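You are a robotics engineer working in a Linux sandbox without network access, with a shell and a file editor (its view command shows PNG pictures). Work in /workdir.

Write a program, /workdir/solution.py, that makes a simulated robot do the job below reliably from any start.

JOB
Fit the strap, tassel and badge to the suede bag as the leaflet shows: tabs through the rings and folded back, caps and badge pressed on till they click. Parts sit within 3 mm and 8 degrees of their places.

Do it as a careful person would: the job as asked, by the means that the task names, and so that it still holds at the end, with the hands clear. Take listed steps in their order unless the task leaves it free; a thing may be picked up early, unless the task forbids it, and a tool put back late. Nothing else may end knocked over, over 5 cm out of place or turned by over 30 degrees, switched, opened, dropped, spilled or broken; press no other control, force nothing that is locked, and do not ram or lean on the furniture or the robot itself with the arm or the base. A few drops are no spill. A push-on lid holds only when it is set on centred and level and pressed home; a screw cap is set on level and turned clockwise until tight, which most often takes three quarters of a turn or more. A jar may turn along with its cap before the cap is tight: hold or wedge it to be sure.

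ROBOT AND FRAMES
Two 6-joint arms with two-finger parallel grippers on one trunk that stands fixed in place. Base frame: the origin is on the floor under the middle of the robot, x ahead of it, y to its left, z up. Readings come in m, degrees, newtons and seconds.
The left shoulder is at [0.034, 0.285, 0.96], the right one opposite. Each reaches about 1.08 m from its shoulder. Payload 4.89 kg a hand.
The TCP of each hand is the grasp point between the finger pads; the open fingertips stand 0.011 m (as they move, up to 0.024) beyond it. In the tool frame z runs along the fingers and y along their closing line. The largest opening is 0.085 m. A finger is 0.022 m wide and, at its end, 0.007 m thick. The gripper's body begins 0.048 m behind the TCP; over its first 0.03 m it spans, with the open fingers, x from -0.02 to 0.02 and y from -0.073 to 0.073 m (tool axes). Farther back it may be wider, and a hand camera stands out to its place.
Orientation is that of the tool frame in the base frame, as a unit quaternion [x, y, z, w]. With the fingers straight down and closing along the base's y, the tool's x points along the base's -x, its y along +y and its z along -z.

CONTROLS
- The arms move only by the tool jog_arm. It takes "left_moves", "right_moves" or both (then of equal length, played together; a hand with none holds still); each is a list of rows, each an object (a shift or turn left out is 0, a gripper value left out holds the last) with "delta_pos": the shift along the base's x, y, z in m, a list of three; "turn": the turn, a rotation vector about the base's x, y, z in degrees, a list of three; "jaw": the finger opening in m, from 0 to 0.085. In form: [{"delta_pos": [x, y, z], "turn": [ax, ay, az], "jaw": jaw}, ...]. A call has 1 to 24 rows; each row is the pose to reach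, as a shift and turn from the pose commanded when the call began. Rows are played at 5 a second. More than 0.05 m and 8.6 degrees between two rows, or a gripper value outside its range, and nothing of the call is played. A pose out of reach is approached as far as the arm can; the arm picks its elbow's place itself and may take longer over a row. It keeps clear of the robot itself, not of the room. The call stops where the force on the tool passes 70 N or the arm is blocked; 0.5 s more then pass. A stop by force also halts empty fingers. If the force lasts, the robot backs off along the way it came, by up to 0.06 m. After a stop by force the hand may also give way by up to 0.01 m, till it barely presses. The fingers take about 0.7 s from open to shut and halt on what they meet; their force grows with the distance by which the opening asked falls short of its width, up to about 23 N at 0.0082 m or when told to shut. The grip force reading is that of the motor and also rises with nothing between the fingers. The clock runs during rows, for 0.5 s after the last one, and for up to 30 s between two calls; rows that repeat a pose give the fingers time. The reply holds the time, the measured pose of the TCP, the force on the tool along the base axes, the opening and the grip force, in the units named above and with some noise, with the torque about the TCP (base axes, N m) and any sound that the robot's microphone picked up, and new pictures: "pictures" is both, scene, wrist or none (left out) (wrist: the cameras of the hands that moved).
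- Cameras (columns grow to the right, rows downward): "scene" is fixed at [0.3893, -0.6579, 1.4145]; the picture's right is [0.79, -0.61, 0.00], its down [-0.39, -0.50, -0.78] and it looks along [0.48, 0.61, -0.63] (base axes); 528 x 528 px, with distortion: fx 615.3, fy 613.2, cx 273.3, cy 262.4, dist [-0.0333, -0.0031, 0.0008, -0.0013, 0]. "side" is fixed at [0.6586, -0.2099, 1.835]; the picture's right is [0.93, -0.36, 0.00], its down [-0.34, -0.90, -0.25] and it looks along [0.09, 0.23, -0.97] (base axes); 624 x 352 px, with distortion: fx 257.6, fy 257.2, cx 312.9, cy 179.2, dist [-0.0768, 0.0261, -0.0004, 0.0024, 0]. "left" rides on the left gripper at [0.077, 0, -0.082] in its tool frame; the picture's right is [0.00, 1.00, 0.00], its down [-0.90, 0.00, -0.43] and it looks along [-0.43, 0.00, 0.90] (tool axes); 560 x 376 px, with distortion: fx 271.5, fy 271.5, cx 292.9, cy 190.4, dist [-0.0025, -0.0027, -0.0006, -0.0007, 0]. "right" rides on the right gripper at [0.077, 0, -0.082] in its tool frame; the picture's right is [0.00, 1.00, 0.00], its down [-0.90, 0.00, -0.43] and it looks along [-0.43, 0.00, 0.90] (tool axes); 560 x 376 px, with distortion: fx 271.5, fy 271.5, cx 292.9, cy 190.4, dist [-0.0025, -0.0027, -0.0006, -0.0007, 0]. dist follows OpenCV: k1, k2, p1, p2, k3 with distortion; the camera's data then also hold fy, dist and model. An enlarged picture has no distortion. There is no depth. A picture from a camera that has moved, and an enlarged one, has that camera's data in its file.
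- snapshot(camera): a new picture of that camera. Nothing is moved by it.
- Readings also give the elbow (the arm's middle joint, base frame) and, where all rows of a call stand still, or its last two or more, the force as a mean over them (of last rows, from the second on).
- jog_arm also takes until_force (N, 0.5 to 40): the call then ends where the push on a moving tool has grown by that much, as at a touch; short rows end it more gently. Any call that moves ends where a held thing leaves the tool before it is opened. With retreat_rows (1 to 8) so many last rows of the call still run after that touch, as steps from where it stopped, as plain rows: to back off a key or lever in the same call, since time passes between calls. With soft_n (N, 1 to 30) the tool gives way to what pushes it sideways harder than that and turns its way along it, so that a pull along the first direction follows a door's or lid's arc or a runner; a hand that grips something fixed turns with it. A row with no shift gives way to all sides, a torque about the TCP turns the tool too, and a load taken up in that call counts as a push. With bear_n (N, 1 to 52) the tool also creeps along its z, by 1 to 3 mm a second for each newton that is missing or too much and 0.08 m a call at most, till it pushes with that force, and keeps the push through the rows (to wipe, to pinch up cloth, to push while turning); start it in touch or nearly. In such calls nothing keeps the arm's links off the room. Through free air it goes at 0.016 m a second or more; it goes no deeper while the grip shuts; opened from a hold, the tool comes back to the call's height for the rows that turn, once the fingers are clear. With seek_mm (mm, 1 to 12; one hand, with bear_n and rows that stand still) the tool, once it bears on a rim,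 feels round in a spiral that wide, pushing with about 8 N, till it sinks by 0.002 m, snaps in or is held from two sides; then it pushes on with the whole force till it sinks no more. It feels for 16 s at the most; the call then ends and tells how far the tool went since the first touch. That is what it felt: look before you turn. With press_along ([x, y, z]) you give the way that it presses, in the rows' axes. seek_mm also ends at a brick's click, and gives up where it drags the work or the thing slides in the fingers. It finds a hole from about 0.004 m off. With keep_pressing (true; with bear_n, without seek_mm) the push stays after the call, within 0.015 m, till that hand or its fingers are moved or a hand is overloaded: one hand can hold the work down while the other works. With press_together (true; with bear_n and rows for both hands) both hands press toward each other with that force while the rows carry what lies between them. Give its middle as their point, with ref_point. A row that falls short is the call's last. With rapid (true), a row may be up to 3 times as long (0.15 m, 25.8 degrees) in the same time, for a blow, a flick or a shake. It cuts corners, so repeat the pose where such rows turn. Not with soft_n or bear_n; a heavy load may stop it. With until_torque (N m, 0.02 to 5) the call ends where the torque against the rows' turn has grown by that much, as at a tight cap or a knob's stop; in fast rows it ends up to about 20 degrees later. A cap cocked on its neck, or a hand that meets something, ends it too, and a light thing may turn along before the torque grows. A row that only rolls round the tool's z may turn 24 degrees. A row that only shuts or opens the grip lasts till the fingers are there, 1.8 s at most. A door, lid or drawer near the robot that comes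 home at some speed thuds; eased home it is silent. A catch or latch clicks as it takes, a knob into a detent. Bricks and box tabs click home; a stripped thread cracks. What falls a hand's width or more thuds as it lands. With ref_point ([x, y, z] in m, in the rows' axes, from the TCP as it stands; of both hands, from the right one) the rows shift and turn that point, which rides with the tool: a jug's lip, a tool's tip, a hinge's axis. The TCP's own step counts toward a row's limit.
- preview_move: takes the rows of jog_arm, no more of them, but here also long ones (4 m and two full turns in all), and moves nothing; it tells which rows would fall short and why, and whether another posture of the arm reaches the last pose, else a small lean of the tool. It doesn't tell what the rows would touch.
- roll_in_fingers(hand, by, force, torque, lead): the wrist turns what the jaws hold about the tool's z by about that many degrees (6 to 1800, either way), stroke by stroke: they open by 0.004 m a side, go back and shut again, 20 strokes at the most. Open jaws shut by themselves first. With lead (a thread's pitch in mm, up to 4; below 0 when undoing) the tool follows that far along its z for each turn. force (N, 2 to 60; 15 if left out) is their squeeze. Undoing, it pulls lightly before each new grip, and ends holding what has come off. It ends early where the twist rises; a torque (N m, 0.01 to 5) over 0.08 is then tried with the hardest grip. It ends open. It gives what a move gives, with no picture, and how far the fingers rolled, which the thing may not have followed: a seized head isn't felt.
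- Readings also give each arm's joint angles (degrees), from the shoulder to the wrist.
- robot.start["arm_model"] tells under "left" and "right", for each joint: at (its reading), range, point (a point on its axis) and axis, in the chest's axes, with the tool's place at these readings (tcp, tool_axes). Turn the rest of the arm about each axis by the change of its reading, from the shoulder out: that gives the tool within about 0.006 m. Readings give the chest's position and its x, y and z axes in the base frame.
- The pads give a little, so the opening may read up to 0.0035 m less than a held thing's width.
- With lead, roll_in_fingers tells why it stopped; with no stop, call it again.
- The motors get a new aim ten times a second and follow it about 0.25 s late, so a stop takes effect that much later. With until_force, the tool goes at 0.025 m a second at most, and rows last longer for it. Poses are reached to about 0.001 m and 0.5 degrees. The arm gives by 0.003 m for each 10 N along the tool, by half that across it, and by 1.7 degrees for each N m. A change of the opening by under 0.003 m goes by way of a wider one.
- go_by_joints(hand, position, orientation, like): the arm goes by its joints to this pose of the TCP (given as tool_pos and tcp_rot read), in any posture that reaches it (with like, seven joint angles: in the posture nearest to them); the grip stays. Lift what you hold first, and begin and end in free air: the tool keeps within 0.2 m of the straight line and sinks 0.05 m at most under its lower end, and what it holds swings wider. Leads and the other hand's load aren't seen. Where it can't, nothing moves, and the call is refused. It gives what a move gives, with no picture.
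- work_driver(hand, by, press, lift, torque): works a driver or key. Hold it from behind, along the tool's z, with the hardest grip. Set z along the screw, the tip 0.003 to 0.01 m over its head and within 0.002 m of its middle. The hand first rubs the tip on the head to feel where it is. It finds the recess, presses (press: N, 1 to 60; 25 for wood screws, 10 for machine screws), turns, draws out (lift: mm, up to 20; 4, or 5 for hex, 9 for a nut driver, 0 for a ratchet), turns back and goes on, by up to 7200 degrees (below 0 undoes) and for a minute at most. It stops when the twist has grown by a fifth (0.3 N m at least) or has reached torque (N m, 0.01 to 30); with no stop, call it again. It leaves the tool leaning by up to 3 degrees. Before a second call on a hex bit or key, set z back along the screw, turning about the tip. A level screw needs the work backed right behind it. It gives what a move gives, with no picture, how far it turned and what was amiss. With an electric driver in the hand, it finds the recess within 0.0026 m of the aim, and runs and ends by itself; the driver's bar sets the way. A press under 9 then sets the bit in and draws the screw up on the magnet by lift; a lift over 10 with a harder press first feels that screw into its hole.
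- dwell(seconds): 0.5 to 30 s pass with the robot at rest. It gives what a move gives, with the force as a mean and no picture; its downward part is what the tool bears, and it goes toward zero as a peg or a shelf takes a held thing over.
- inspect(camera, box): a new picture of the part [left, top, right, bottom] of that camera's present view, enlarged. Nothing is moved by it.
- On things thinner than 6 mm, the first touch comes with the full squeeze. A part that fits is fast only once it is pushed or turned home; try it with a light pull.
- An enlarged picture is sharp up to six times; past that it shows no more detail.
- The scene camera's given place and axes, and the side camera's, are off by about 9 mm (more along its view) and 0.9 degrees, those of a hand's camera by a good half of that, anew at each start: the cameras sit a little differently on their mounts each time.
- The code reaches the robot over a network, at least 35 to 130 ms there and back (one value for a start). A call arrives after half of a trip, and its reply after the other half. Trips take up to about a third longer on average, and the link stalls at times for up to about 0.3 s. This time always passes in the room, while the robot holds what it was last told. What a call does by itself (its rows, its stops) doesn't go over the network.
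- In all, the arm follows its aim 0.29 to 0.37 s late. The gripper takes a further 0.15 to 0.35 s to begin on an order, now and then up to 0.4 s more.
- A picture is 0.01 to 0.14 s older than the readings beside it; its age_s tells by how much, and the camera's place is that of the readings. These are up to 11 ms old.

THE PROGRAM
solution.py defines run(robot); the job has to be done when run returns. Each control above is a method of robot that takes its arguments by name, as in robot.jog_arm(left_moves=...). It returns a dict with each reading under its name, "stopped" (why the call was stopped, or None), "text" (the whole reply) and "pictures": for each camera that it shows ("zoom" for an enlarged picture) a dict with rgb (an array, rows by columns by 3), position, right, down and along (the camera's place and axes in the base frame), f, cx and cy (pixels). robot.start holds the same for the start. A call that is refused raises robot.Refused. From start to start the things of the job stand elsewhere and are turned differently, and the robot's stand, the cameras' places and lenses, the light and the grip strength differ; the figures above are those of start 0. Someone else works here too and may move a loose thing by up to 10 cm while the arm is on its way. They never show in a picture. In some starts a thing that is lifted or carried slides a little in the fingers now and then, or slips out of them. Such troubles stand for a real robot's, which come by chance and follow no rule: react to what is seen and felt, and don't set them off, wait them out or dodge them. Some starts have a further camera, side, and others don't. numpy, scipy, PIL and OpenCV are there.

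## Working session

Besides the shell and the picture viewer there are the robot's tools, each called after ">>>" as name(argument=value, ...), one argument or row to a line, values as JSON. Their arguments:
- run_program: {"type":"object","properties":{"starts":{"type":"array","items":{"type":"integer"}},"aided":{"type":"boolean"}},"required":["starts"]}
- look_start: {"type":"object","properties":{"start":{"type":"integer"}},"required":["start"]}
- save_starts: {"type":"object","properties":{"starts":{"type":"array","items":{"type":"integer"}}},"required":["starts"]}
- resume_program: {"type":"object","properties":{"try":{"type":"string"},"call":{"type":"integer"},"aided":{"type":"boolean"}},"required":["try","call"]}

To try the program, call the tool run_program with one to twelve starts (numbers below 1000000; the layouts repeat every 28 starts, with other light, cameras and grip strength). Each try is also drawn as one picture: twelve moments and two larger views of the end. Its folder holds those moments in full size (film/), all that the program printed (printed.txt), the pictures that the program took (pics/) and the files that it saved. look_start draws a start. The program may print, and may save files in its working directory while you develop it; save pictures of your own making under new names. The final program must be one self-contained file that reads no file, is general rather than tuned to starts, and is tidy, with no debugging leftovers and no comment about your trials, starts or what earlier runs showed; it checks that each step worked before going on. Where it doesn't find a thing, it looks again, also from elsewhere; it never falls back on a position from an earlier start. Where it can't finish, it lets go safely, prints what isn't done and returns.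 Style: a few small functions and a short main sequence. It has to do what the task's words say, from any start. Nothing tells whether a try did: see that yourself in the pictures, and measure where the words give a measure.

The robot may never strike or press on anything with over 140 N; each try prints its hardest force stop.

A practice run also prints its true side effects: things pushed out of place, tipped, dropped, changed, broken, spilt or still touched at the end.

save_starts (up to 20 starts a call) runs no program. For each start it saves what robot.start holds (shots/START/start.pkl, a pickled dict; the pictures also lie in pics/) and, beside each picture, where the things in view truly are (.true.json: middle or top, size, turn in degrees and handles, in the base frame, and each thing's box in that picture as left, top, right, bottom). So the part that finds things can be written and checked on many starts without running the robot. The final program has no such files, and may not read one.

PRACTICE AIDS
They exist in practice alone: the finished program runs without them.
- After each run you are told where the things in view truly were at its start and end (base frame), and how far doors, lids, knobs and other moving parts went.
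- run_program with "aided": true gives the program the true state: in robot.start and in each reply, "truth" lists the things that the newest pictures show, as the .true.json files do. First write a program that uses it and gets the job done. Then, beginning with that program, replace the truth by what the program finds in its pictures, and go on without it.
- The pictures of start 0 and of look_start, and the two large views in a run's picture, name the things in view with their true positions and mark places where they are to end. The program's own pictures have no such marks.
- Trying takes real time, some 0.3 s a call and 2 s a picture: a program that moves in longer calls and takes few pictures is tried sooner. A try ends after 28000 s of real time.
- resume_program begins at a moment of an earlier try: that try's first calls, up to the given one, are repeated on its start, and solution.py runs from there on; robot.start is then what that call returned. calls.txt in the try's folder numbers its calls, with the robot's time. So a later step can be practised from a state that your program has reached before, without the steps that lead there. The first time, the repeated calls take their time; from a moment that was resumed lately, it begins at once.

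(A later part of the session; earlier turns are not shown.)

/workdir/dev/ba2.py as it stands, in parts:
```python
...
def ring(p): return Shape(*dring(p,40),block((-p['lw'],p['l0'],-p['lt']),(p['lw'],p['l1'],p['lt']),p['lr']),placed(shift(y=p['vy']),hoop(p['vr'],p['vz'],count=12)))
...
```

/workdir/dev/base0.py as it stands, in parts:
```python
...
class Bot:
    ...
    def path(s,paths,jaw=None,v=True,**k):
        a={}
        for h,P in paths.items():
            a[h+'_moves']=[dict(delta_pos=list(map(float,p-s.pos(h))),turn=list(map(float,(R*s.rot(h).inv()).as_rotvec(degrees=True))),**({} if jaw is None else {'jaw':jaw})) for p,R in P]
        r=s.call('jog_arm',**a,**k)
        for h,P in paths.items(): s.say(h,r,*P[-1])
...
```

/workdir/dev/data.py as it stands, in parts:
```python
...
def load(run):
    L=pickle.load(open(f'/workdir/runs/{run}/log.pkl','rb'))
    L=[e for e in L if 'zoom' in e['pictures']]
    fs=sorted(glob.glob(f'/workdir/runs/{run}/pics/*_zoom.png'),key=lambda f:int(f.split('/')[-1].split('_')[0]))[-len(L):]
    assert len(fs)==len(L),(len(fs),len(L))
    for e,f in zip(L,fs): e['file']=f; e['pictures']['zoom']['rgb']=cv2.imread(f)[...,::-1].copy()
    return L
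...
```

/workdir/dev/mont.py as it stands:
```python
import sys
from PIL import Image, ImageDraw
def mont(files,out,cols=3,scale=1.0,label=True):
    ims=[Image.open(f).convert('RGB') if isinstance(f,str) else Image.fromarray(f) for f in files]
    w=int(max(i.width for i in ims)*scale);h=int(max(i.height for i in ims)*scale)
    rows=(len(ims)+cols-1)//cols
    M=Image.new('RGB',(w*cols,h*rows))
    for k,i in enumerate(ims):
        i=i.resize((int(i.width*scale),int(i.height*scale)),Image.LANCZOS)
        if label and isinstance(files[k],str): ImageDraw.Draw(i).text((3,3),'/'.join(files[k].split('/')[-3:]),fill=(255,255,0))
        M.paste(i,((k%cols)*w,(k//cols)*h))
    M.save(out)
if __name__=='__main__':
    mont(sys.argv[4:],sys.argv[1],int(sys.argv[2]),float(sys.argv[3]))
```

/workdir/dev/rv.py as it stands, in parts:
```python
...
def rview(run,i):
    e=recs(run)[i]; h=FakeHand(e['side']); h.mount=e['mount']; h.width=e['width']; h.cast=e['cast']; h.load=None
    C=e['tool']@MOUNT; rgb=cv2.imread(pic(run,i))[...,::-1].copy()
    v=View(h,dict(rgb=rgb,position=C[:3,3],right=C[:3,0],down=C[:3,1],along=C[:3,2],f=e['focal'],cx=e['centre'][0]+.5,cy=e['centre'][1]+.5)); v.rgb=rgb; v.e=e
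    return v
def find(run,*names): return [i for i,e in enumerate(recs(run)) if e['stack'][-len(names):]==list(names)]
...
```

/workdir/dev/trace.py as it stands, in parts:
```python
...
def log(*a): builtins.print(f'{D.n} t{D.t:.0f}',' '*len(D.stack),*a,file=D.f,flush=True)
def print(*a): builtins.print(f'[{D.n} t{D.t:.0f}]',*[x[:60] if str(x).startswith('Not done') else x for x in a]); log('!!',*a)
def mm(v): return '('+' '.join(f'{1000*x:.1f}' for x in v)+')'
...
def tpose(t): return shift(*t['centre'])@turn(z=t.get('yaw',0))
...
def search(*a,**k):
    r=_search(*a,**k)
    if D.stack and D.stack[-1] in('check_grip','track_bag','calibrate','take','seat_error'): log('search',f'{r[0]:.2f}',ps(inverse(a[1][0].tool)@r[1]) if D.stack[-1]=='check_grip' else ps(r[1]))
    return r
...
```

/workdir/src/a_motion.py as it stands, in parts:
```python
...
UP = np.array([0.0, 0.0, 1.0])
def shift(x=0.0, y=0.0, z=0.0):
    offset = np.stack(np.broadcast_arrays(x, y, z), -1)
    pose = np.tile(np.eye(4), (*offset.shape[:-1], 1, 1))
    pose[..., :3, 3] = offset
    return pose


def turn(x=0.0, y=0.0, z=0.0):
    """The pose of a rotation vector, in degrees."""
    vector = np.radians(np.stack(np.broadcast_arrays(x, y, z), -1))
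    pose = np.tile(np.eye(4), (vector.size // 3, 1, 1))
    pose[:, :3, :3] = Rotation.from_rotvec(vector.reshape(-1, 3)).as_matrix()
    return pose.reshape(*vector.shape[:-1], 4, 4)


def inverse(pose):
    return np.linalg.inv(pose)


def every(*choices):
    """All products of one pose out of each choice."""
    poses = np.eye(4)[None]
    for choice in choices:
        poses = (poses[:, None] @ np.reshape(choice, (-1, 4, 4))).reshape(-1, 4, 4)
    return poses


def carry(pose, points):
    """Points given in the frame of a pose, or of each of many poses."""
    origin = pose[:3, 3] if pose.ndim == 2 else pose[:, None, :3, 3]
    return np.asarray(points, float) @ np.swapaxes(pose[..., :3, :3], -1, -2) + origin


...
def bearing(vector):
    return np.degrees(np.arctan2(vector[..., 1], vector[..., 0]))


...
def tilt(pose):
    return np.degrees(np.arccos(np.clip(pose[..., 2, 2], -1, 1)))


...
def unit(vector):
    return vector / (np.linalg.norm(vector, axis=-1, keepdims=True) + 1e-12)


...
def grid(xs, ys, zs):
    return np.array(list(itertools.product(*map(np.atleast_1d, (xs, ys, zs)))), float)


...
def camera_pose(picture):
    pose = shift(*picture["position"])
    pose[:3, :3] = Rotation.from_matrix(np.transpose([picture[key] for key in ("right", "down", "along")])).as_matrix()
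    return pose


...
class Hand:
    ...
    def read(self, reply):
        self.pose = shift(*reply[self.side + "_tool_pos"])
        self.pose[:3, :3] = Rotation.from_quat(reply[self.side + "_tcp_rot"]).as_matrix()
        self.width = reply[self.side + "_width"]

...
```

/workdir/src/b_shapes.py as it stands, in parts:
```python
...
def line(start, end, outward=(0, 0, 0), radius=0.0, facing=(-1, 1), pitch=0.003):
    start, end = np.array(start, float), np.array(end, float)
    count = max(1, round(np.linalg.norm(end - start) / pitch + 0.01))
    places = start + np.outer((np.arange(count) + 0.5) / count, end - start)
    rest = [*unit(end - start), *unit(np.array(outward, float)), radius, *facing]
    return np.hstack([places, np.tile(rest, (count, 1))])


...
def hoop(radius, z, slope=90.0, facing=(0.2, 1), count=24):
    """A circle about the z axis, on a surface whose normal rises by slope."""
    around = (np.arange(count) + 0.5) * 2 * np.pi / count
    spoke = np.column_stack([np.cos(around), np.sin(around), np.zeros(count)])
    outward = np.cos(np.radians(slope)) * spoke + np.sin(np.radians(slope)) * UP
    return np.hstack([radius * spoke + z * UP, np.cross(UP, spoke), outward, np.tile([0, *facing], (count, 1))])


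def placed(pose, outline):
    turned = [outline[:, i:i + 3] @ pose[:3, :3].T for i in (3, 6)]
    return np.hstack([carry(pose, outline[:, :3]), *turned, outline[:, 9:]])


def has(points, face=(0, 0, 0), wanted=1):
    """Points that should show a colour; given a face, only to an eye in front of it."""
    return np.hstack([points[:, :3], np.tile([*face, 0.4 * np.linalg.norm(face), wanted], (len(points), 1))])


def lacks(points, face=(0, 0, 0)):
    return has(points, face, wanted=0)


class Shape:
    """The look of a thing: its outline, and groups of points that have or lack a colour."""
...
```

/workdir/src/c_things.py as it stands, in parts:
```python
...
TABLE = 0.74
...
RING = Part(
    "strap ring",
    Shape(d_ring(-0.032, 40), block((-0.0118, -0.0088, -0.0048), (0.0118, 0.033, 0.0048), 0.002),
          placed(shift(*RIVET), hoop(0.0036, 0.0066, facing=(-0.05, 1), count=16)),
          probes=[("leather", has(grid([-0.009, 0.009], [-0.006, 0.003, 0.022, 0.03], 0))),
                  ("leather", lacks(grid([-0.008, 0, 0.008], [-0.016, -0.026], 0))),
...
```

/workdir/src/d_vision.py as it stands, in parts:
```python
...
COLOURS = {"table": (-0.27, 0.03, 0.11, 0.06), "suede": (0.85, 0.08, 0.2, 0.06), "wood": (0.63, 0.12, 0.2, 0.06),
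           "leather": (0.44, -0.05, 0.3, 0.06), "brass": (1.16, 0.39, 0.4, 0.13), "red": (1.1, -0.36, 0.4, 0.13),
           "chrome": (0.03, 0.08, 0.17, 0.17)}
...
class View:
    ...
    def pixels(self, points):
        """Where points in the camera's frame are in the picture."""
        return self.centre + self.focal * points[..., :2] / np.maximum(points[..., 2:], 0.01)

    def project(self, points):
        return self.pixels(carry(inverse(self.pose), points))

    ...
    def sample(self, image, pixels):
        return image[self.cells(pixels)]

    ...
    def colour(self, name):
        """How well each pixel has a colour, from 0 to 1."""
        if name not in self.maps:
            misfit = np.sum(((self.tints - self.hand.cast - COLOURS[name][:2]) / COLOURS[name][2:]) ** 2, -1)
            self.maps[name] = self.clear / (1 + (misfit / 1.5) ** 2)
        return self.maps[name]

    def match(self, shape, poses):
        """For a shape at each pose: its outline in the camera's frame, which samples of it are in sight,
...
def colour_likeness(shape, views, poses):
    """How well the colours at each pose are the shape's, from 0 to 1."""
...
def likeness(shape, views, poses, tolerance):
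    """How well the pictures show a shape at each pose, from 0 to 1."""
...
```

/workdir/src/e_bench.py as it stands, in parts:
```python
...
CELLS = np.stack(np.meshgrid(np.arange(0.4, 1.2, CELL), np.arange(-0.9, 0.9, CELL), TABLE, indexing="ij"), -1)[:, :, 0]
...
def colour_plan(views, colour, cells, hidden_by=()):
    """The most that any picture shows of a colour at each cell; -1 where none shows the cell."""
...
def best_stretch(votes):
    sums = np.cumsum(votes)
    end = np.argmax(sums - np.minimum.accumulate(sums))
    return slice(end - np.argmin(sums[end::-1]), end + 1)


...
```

View /workdir/v/a.png

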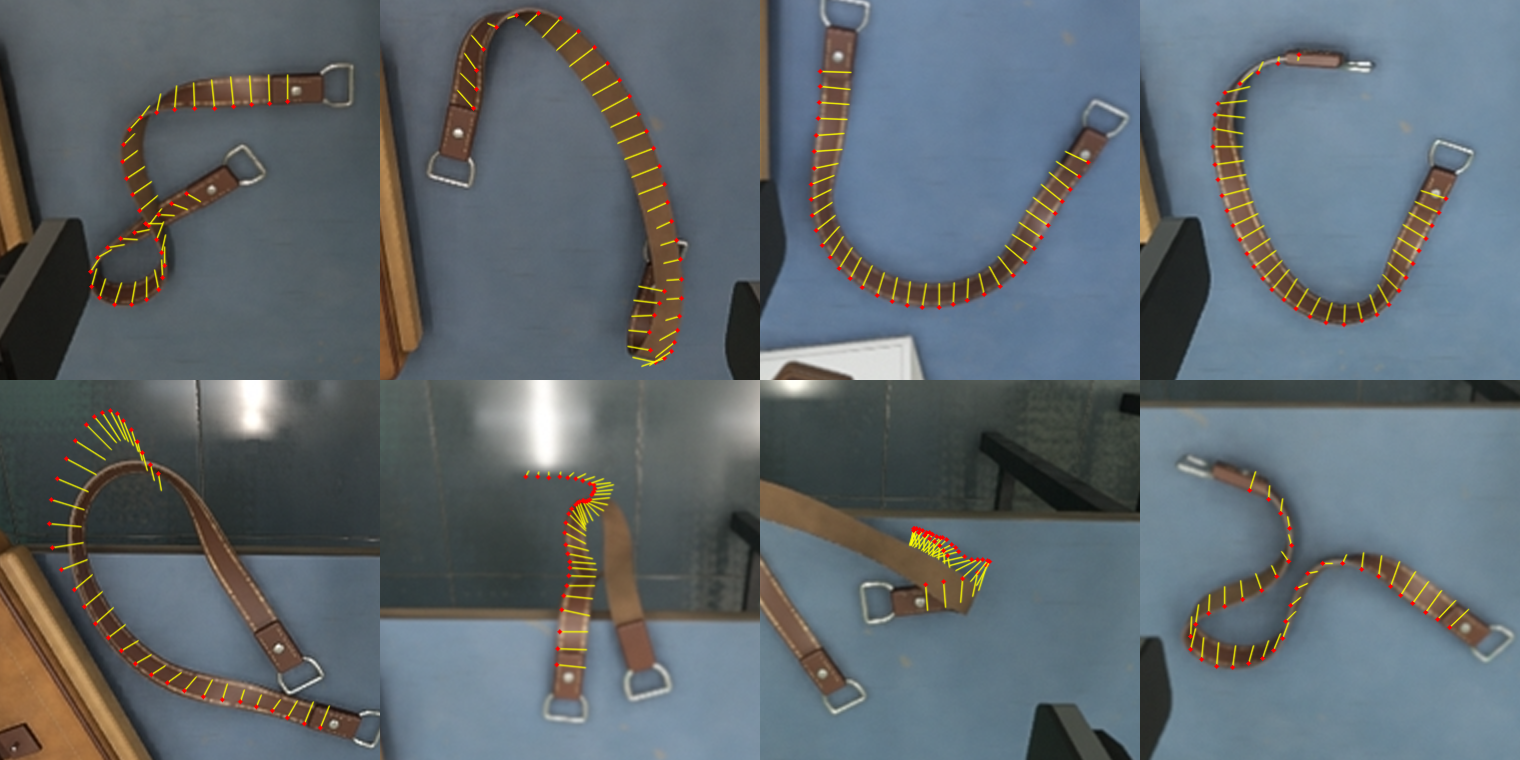

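```bash
cd /workdir
cat > /tmp/s4.py <<'E'
import sys; sys.path.insert(0,'/workdir/dev')
from rv import *
COLOURS['lining']=(0.56,0.035,0.17,0.035)
COLOURS['grain']=(0.42,-0.045,0.3,0.04)
COLOURS['strap']=(0.45,-0.01,0.33,0.08)
LINK=0.015
SH=Shape(*(line((x,-LINK,0),(x,0,0),pitch=0.0075) for x in(-0.012,0.012)),
   probes=[('strap',has(grid([-0.008,0.008],[-0.008,0],0))),('grain',has(grid([-0.004,0.004],-0.004,0),UP)),('lining',has(grid([-0.004,0.004],-0.004,0),-UP))])
def trace(views,ring,curve,front,keep=150,kids=25,seed=0,zs=2.5):
    rng=np.random.default_rng(seed)
    paths=(ring@shift(y=0.02))[None,None]; tot=np.zeros(1); per=np.zeros((1,0)); last=np.zeros((1,3))
    for c in curve:
        par=rng.integers(len(paths),size=keep*kids)
        jit=rng.laplace(size=(len(par),3))
        bend=(0.7,0.5,0)*last[par]+jit*(12,7,zs)+(0,0,c)
        half=turn(*bend.T/2)
        mid=paths[par,-1]@half@shift(y=LINK); new=mid@half
        sc=np.mean([np.log(likeness(SH,[v],mid,0.0015)*4+0.03) for v in views],0)
        e=carry(new,[(-.012,0,0),(.012,0,0)]); sunk=((TABLE-e[...,2]).clip(0)*(e[...,0]>front)).max(1)
        t=tot[par]+sc-0.04*np.sum(np.abs(jit),1)-100*sunk
        o=np.argsort(-t+0.1*rng.gumbel(size=len(t)))[:keep]; o=o[np.argsort(-t[o])]
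        paths=np.concatenate([paths[par[o]],new[o,None]],1); tot=t[o]; last=bend[o]; per=np.hstack([per[par[o]],sc[o,None]])
    return paths[0],np.exp(per[0]),tot[0]
def case(s):
    r=f'018_start{s}'; V=[rview(r,i) for i in find(r,'strap')]
    T=sum([v.e['truth'] for v in V],[]); rings=list({tuple(t['centre']):t for t in T if 'ring' in t['name']}.values())
    c=np.array([t for t in T if 'shoulder' in t['name']][0]['own_corners'])
    blue=colour_plan(V,'table',CELLS); front=CELLS[best_stretch(((blue>=0)*(blue-0.45))[:,np.abs(CELLS[0,:,1]-0.35)<0.15].sum(1)).start,0,0]
    return V,front,[min(rings,key=lambda t:np.linalg.norm(c[k]-t['centre'])) for k in (0,1)]
if __name__=='__main__':
  n=35; u=(np.arange(n)+.5)/n
  for s in (1,12,13,4):
    V,front,(a,b)=case(s); o=[]
    for name,prof in (('flat',u*0+1),('sin',np.sin(np.pi*u)**2)):
      for tot in (-180,-120,-60,0,120) if name=='sin' else (-180,-120):
        P,sc,t=trace(V,tpose(a),prof/prof.sum()*tot,front,zs=1.2); o.append(f'{name}{tot}:{t:.1f}')
    print(s,*o,flush=True)
E
python /tmp/s4.py
```

```text
1 flat-180:-54.9 flat-120:-64.4 sin-180:-47.7 sin-120:-47.6 sin-60:-31.5 sin0:-42.8 sin120:-57.0
12 flat-180:-70.7 flat-120:-64.2 sin-180:-29.2 sin-120:-23.2 sin-60:-20.6 sin0:-25.9 sin120:-43.2
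13 flat-180:-57.1 flat-120:-63.6 sin-180:-40.6 sin-120:-26.5 sin-60:-28.4 sin0:-26.9 sin120:-53.4
4 flat-180:-78.4 flat-120:-78.7 sin-180:-46.8 sin-120:-33.5 sin-60:-28.7 sin0:-36.7 sin120:-60.5
```

```bash
cd /workdir && cat > /tmp/s5.py <<'E'
exec(open('/tmp/s4.py').read().split("if __name__")[0])
n=35; u=(np.arange(n)+.5)/n; prof=np.sin(np.pi*u)**2; prof/=prof.sum()
def chain(P0,x):
    H=turn(*x[6:].reshape(-1,3).T/2); P=P0@shift(*x[:3]/1000)@turn(*x[3:6]); M=[]
    for h in H: m=P@h@shift(y=LINK); M.append(m); P=m@h
    return np.array(M)
for s in (1,12,13,4):
    V,front,(a,b)=case(s)
    P,sc,t=trace(V,tpose(a),prof*-70,front,zs=2.5)
    x=np.r_[np.zeros(6),Rotation.from_matrix((inverse(P[:-1])@P[1:])[:,:3,:3]).as_rotvec(degrees=True).ravel()]
    for tol in (0.003,0.002,0.0015,0.001):
        M=chain(P[0],x); E=[v.match(SH,M) for v in V]
        def res(x):
            M=chain(P[0],x); inc=x[6:].reshape(-1,3)
            return np.concatenate([x[:6]/2,(np.diff(inc,axis=0)/(5,4,1.0)).ravel(),*[(np.sum(pl*carry(inverse(v.pose)@M,SH.place),-1)*sh*w/(1+(m/tol)**2)/0.0007).ravel() for v,(r,sh,pl,w,m) in zip(V,E)]])
        x=least_squares(res,x,max_nfev=3).x
    inc=x[6:].reshape(-1,3); M=chain(P[0],x)
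    print(s,'sum',inc.sum(0).round(),'end',mm(carry(inverse(M[-1]),b['centre'])),'lik',likeness(SH,V,M,0.0015).mean()*4)
    for k in range(3): print('  ',' '.join(f'{v:3.0f}' for v in inc[:,k]))
E
python /tmp/s5.py
```

```text
1 sum [154.  68. -72.] end (8.0 15.1 -7.7) lik 0.544962501685596
     3   2   2   2  -2 -10 -17 -20 -18 -15 -12  -9  -4   1   5   7   8   9  11  14  18  24  29  34  36  32  22   8  -0  -0   2   0  -1  -2  -3
     5   8  12  15  15  15  16  17  13   6   0  -2  -3  -4  -7  -9  -8  -5  -3  -3  -0   4   5   4  -1  -8 -12  -9  -3   2   4   6   3  -0  -2
     1   0   0  -0  -0  -1  -1  -2  -3  -4  -4  -4  -4  -3  -3  -2  -2  -2  -2  -2  -3  -3  -3  -3  -3  -3  -2  -2  -2  -1  -1  -1  -1  -1  -1
12 sum [187.  16. -63.] end (1.2 10.2 -14.1) lik 0.6274024193090804
    -1   0   2   2  -0  -1   1   5   8   9   8   7   7  10  12  11   9   8   8   9   8   6   5   6   8   7   2  -2  -3  -1   3   7   9   9   9
     2   2   3   5   8  11  12  12  11   7   2  -1  -2  -2  -2  -1  -0   0  -1  -1  -2  -2  -2  -1  -2  -5  -9 -10 -10  -9  -6  -2   2   4   4
     1   1   1   1   1  -0  -1  -2  -4  -4  -4  -4  -3  -3  -3  -3  -3  -3  -3  -3  -3  -4  -4  -4  -4  -4  -3  -2  -1   0   1   1   1   1   1
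13 sum [241.  24. -91.] end (2.8 7.9 -3.7) lik 0.5487565970662482
     1   1   1   0  -0  -0   4  11  19  21  18  15  13  10   8   7   6   3   0   0   2   3   2   3   4   4   3   2   5  10  15  17  14  10   9
     5   4   5   7  10  11  13  13  10   4  -1  -3  -4  -4  -4  -3  -4  -8 -13 -13 -10  -7  -7  -7  -4   1  10  18  22  20  11  -1 -11 -17 -20
     0   0   1   1   1   0  -1  -2  -3  -3  -3  -3  -2  -3  -3  -3  -3  -3  -3  -2  -3  -3  -4  -4  -4  -4  -5  -5  -5  -5  -4  -4  -3  -3  -3
4 sum [-19.  64. -63.] end (-0.4 13.4 3.2) lik 0.514578503444259
     2   2   3   2  -3 -10 -16 -19 -20 -21 -19 -10   2   9  12  14  16  18  22  26  26  26  25  22  15   7  -2 -11 -19 -21 -20 -20 -20 -19 -18
     6   7   9  13  16  17  17  15  11   4  -1  -2  -4  -7  -8  -6  -4  -4  -4  -2   1   4   4   3   3  -0  -4  -3  -1  -2  -5  -6  -3  -0  -0
     0   0  -0  -0  -0  -1  -1  -2  -2  -3  -3  -3  -3  -3  -2  -2  -2  -2  -2  -2  -2  -2  -3  -3  -3  -3  -3  -3  -2  -1  -1  -0  -0  -0  -0
```

```bash
cd /workdir && cat > /tmp/s6.py <<'E'
exec(open('/tmp/s4.py').read().split("if __name__")[0])
def winding(P):
    tw=Rotation.from_matrix((inverse(P[:-1])@P[1:])[:,:3,:3]).as_rotvec(degrees=True)[:,1].sum()
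    p=P[:,:3,3]; p=np.vstack([p[0]+9*UP,p,p[-1]+9*UP]); ch=unit(p[None]-p[:,None])
    def area(a,b,c): return 2*np.arctan2(np.sum(a*np.cross(b,c),-1),1+np.sum(a*b+b*c+c*a,-1))
    q=area(ch[:-1,:-1],ch[1:,:-1],ch[1:,1:])+area(ch[:-1,:-1],ch[1:,1:],ch[:-1,1:])
    return tw,np.degrees(np.triu(q,2).sum())
if __name__=='__main__':
  ims=[]
  for s in (1,6,12,13,8,9,7,4):
    V,front,ab=case(s)
    for who,(a,b) in zip('LR',(ab,ab[::-1])):
        if 20<a['tilt']<160: continue
        o=[]
        for seed in (0,1):
            t0=time.time(); P,sc,t=trace(V,tpose(a)@turn(y=180*(a['tilt']>90)),np.zeros(34),front,zs=3,seed=seed)
            inc=Rotation.from_matrix((inverse(P[:-1])@P[1:])[:,:3,:3]).as_rotvec(degrees=True)
            lk,ring=search(RING.shape,V,every(P[-1],shift(y=np.arange(0,0.05,0.005)),turn(z=180),turn(*grid([-20,0,20],[-25,0,25],0).T)),(0.01,0.01,0.01,15,15,15),0.004,0.001)
            tw,wr=winding(P)
            o.append(f"z{inc[:,2].sum():4.0f} leg{inc[:9,1].sum():4.0f} sc {sc.mean():.2f} {sc[-6:].mean():.2f} d{np.linalg.norm(P[-1,:3,3]-b['centre']):.3f} ring {lk:.2f} tw{tw:4.0f} wr{wr:5.0f}")
        print(s,who,' | '.join(o),f'{time.time()-t0:.1f}s',flush=True)
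E
python /tmp/s6.py
```

```text
1 L z -59 leg 117 sc 0.47 0.43 d0.029 ring 0.15 tw  63 wr -255 | z -67 leg 122 sc 0.45 0.39 d0.024 ring 0.18 tw  52 wr -241 1.6s
1 R z   8 leg -76 sc 0.34 0.36 d0.025 ring 0.20 tw -30 wr  400 | z  51 leg -89 sc 0.45 0.57 d0.025 ring 0.54 tw   2 wr  458 1.7s
6 L z -67 leg  -1 sc 0.61 0.32 d0.047 ring 0.22 tw -79 wr -313 | z -74 leg  -3 sc 0.62 0.51 d0.029 ring 0.57 tw-114 wr -302 1.6s
6 R z  64 leg-123 sc 0.62 0.42 d0.035 ring 0.18 tw-183 wr -279 | z  -6 leg  99 sc 0.46 0.45 d0.047 ring 0.17 tw 127 wr -231 1.7s
12 L z -62 leg  68 sc 0.59 0.60 d0.031 ring 0.20 tw   3 wr    9 | z -52 leg  57 sc 0.59 0.57 d0.026 ring 0.48 tw  -1 wr   11 1.7s
12 R z  68 leg -61 sc 0.60 0.59 d0.028 ring 0.48 tw  -6 wr   16 | z  58 leg -53 sc 0.60 0.60 d0.031 ring 0.18 tw -84 wr   14 1.6s
13 L z -26 leg  80 sc 0.55 0.47 d0.017 ring 0.26 tw  71 wr   10 | z -37 leg  80 sc 0.56 0.50 d0.017 ring 0.21 tw  35 wr    2 1.7s
8 L z -43 leg  55 sc 0.58 0.55 d0.035 ring 0.48 tw  31 wr -151 | z -73 leg  45 sc 0.59 0.58 d0.032 ring 0.50 tw  47 wr -140 1.7s
8 R z  55 leg -68 sc 0.58 0.64 d0.029 ring 0.54 tw  10 wr -143 | z  62 leg -59 sc 0.55 0.52 d0.040 ring 0.48 tw   2 wr -145 1.7s
9 L z   4 leg -41 sc 0.04 0.03 d0.477 ring 0.00 tw -47 wr   -8 | z -15 leg -21 sc 0.06 0.06 d0.467 ring 0.20 tw  38 wr -125 1.7s
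9 R z -10 leg -50 sc 0.27 0.16 d0.473 ring 0.05 tw -13 wr   33 | z   4 leg  -9 sc 0.29 0.16 d0.477 ring 0.05 tw  -8 wr   17 1.7s
7 L z -43 leg -13 sc 0.48 0.18 d0.203 ring 0.12 tw-125 wr   81 | z -63 leg -24 sc 0.44 0.16 d0.179 ring 0.09 tw -72 wr -581 1.8s
7 R z -36 leg   3 sc 0.32 0.12 d0.237 ring 0.20 tw  77 wr  212 | z   8 leg   4 sc 0.48 0.72 d0.087 ring 0.19 tw  34 wr -327 1.7s
4 L z -61 leg 114 sc 0.50 0.42 d0.027 ring 0.17 tw  91 wr    9 | z -63 leg 117 sc 0.50 0.43 d0.025 ring 0.26 tw  78 wr   15 1.7s
```

```bash
cd /workdir && cat > /tmp/s7.py <<'E'
exec(open('/tmp/s6.py').read().split("if __name__=='__main__':\n  ims")[0])
def mk(faces=True,halo=True):
    pr=[('strap',has(grid([-0.008,0.008],[-0.008,0],0)))]
    if faces: pr+=[('grain',has(grid([-0.004,0.004],-0.004,0),UP)),('lining',has(grid([-0.004,0.004],-0.004,0),-UP))]
    if halo: pr+=[('strap',lacks(placed(shift(y=-0.004)@turn(x=90),hoop(0.017,0,count=8))))]
    return Shape(*(line((x,-LINK,0),(x,0,0),pitch=0.0075) for x in(-0.012,0.012)),probes=pr)
def link_score(v,P,SH,floor):
    rim,shown,planes,w,miss=v.match(SH,P)
    px=v.pixels(rim); mid=v.project(carry(P,SH.place*(0,1,0))); along=unit(mid[:,1:2]-mid[:,:1]); nrm=along[...,::-1]*(1,-1)
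    out=nrm*np.sign(np.sum(nrm*(px-mid),-1,keepdims=True))
    beside=v.sample(v.colour('strap'),px+4*out)
    e=np.where(shown,w/(1+(miss/0.0015)**2)*(1-0.7*beside),0.4).mean(1)
    return np.log((e+floor)*colour_likeness(SH,[v],P)**1.5+0.02)
def trace(views,ring,front,SH,mode,keep=150,kids=25,seed=0,floor=0.1,js=(12,7,3),pen=0.04):
    rng=np.random.default_rng(seed)
    paths=(ring@shift(y=0.025))[None,None]; tot=np.zeros(1); last=np.zeros((1,3))
    for c in range(34):
        par=rng.integers(len(paths),size=keep*kids)
        jit=rng.laplace(size=(len(par),3))
        bend=(0.8,0.5,0)*last[par]+jit*js
        half=turn(*bend.T/2)
        mid=paths[par,-1]@half@shift(y=LINK); new=mid@half
        sc=np.mean([link_score(v,mid,SH,floor) if mode else np.log(likeness(SH,[v],mid,0.0015)*4+floor) for v in views],0)
        e=carry(new,[(-.012,0,0),(.012,0,0)]); sunk=((TABLE-e[...,2]).clip(0)*(e[...,0]>front)).max(1)
        t=tot[par]+sc-pen*np.sum(np.abs(jit),1)-100*sunk
        o=np.argsort(-t+0.15*rng.gumbel(size=len(t)))[:keep]; o=o[np.argsort(-t[o])]
        paths=np.concatenate([paths[par[o]],new[o,None]],1); tot=t[o]; last=bend[o]
    return paths[0],tot[0]
def bench_it(name,**k):
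  o=[]; t0=time.time()
  for s in (1,6,12,13,8,7,4):
    V,front,ab=CASES[s]
    for who,(a,b) in zip('LR',(ab,ab[::-1])):
        if 20<a['tilt']<160: continue
        r=[]
        for seed in (0,1,2):
            P,t=trace(V,tpose(a),front,seed=seed,**k); d=np.linalg.norm(P[-1,:3,3]-b['centre'])
            r.append(f'{sum(winding(P)):.0f}'+('' if abs(tilt(P[-1])-b['tilt'])<35 else '?') if d<0.045 else 'X')
        o.append(f"{s}{who}:"+','.join(r))
  print(name,f'{time.time()-t0:.0f}s',' '.join(o),flush=True)
CASES={s:case(s) for s in (1,6,12,13,8,7,4)}
if __name__=='__main__':
    if sys.argv[1]=='a':
        bench_it('halo',SH=mk(),mode=0,floor=0.05); bench_it('pol.2',SH=mk(halo=False),mode=1,floor=0.25)
    else:
        bench_it('pol',SH=mk(halo=False),mode=1); bench_it('pol js',SH=mk(halo=False),mode=1,js=(12,6,2.5),pen=0.06)
E
python /tmp/s7.py a > /tmp/oa & python /tmp/s7.py b; wait; cat /tmp/oa
```

```text
pol 42s 1L:-214?,492,525? 1R:484,444,487 6L:-467,-435?,-437? 6R:-488,-486,-492 12L:22,12,24 12R:-56?,10,13 13L:-109,X,-100 8L:-137,-136,-148 8R:-130,-126,-120 7L:-121,-110,X 7R:-125,-112,-115 4L:91,84,85
pol js 41s 1L:498?,494,580? 1R:464,358?,433 6L:-418?,-443?,-427? 6R:-466,-473,-485 12L:31,12,139? 12R:-4,-23,13 13L:87,129,43? 8L:-115,-150,-90? 8R:-139,-154,-153 7L:-111,-129,X 7R:-109,X,X 4L:82,76,83
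halo 74s 1L:495,-173?,473 1R:464,450,456? 6L:-426?,-423?,-441? 6R:-478,-467,-464 12L:87?,33,106? 12R:-73?,-56?,9 13L:51?,72,58 8L:-108,-105,-56? 8R:-237?,-232?,-162? 7L:X,X,X 7R:X,-112,-94 4L:79,86,91
pol.2 41s 1L:559?,463,474 1R:452,457,455 6L:-427?,-460,-469 6R:-478,-484,-481 12L:19,31?,32 12R:12,7,11 13L:-102,64?,-92 8L:-138,-138,-138 8R:-133,-127,-168 7L:-105,-108,X 7R:-106,-120,-121 4L:89,86,102
```

```bash
cd /workdir && cat > /tmp/s8.py <<'E'
exec(open('/tmp/s7.py').read().split("if __name__=='__main__':\n    if sys")[0])
REST=np.array([np.interp(np.arange(34),[0,4,7,10,23,26,29,33],v) for v in ([0,0,6,9,9,6,0,0],[5,9,9,0,0,-9,-9,-5],[0,0,-2,-3,-3,-2,0,0])]).T
def trace(views,ring,front,SH,side,keep=150,kids=20,seed=0,floor=0.25,js=(12,6,2),pen=0.04,soft=(90,25,8)):
    rng=np.random.default_rng(seed)
    paths=(ring@shift(y=0.025))[None,None]; tot=np.zeros(1); last=np.zeros((1,3))
    for c in REST*(1,side,side):
        par=rng.integers(len(paths),size=keep*kids)
        jit=rng.laplace(size=(len(par),3))
        bend=(0.8,0.5,0)*last[par]+jit*js
        half=turn(*(bend+c).T/2)
        mid=paths[par,-1]@half@shift(y=LINK); new=mid@half
        sc=np.mean([link_score(v,mid,SH,floor) for v in views],0)
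        e=carry(new,[(-.012,0,0),(.012,0,0)]); sunk=((TABLE-e[...,2]).clip(0)*(e[...,0]>front)).max(1)
        t=tot[par]+sc-pen*np.sum(np.abs(jit),1)-100*sunk-0.3*np.sum((bend/soft)**2,1)
        o=np.argsort(-t+0.15*rng.gumbel(size=len(t)))[:keep]; o=o[np.argsort(-t[o])]
        paths=np.concatenate([paths[par[o]],new[o,None]],1); tot=t[o]; last=bend[o]
    return paths[0],tot[0]
SH=mk(halo=False)
for s in map(int,sys.argv[1:]):
    V,front,ab=CASES[s]
    for who,(a,b) in zip('LR',(ab,ab[::-1])):
        if 20<a['tilt']<160: continue
        r=[]
        for side in (1,-1)[::1 if who=='L' else -1]:
          for seed in (0,1,2):
            P,t=trace(V,tpose(a),front,SH,side,seed=seed); d=np.linalg.norm(P[-1,:3,3]-b['centre'])
            r.append(f'{t:.0f}:'+(f'{sum(winding(P)):.0f}'+('' if abs(tilt(P[-1])-b['tilt'])<35 else '?') if d<0.045 else 'X'))
          r.append('|')
        print(s,who,*r,flush=True)
E
python /tmp/s8.py 1 6 12 > /tmp/oa & python /tmp/s8.py 13 8 7 4; wait; cat /tmp/oa
```

```text
13 L -20:-100 -22:-124 -29:X | -61:X -61:X -59:X |
8 L -19:-142 -18:-161 -18:-138 | -48:X -39:X -42:X |
8 R -18:-121 -18:-118 -19:-123 | -31:-140 -44:X -51:X |
7 L -47:X -46:X -48:X | -47:X -47:X -49:X |
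7 R -46:X -25:-87? -44:X | -42:X -44:X -44:X |
4 L -24:90 -24:89 -24:90 | -48:X -57:X -48:X |
1 L -24:472 -23:446 -25:489 | -34:X -41:369? -38:X |
1 R -24:465 -23:466 -24:450 | -34:513? -38:X -37:X |
6 L -20:-453 -20:-475 -28:282? | -58:X -43:X -48:X |
6 R -20:-467 -19:253 -19:-467 | -44:345? -45:X -42:X |
12 L -15:8 -15:2 -15:0 | -54:X -55:X -58:X |
12 R -16:12 -15:16 -15:21 | -42:X -44:X -45:X |
```

```bash
cd /workdir
cp /tmp/s[4-8].py dev/; cat > /tmp/h1.py <<'E'
import sys; sys.path.insert(0,'/workdir/dev')
from rv import *
out=[]
for s in range(14):
    st=pickle.load(open(f'/workdir/shots/{s}/start.pkl','rb'))
    for cam in ('scene','side'):
      p=st['pictures'].get(cam)
      if not p: continue
      C=camera_pose(p)
      for h in ('left','right'):
        T=shift(*st[h+'_tool_pos']); T[:3,:3]=Rotation.from_quat(st[h+'_tcp_rot']).as_matrix()
        def pr(q):
            l=carry(inverse(C),q).reshape(-1,3); return cv2.projectPoints(l,np.zeros(3),np.zeros(3),np.array([[p['f'],0,p['cx']],[0,p.get('fy',p['f']),p['cy']],[0,0,1]]),np.array(p['dist'],float))[0].reshape(*np.shape(q)[:-1],2)
        e=pr(carry(T,[(0,0,0),(0,0,-0.1),(0,0,-0.2),(0,0,-0.28)])); H,W=np.shape(p['rgb'])[:2]
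        ok=((e>10)&(e<(W-10,H-10))).all(1).sum(); d=C[:3,3]-carry(T,(0,0,-.15))
        if ok>=3:
            side=unit(np.cross(UP,d)); U,Z=np.meshgrid(np.arange(-.12,.12,.0008),np.arange(.33,-.04,-.0008))
            q=pr(T[:3,3]+U[...,None]*side+Z[...,None]*UP).astype(np.float32); im=cv2.remap(np.array(p['rgb']),q[...,0],q[...,1],cv2.INTER_CUBIC)
            im=np.uint8(255*(im/255)**.6); im[12::25,::5]=(255,255,0); im[2::5,::25]=(255,255,0)
            out.append((abs(unit(d)[2])-ok*.2,f'{s} {cam} {h} az{bearing(d):.0f} el{np.degrees(np.arcsin(unit(d)[2])):.0f} d{np.linalg.norm(d):.2f}',im))
out.sort(key=lambda o:o[0]); print([o[1] for o in out[:4]]); mont([o[2] for o in out[:4]],'/workdir/v/a.png',4,1.0)
E
python /tmp/h1.py
```

```text
['10 scene right az-46 el26 d0.65', '4 scene left az83 el26 d1.12', '12 scene right az-84 el17 d0.51', '5 scene right az85 el18 d1.09']
```

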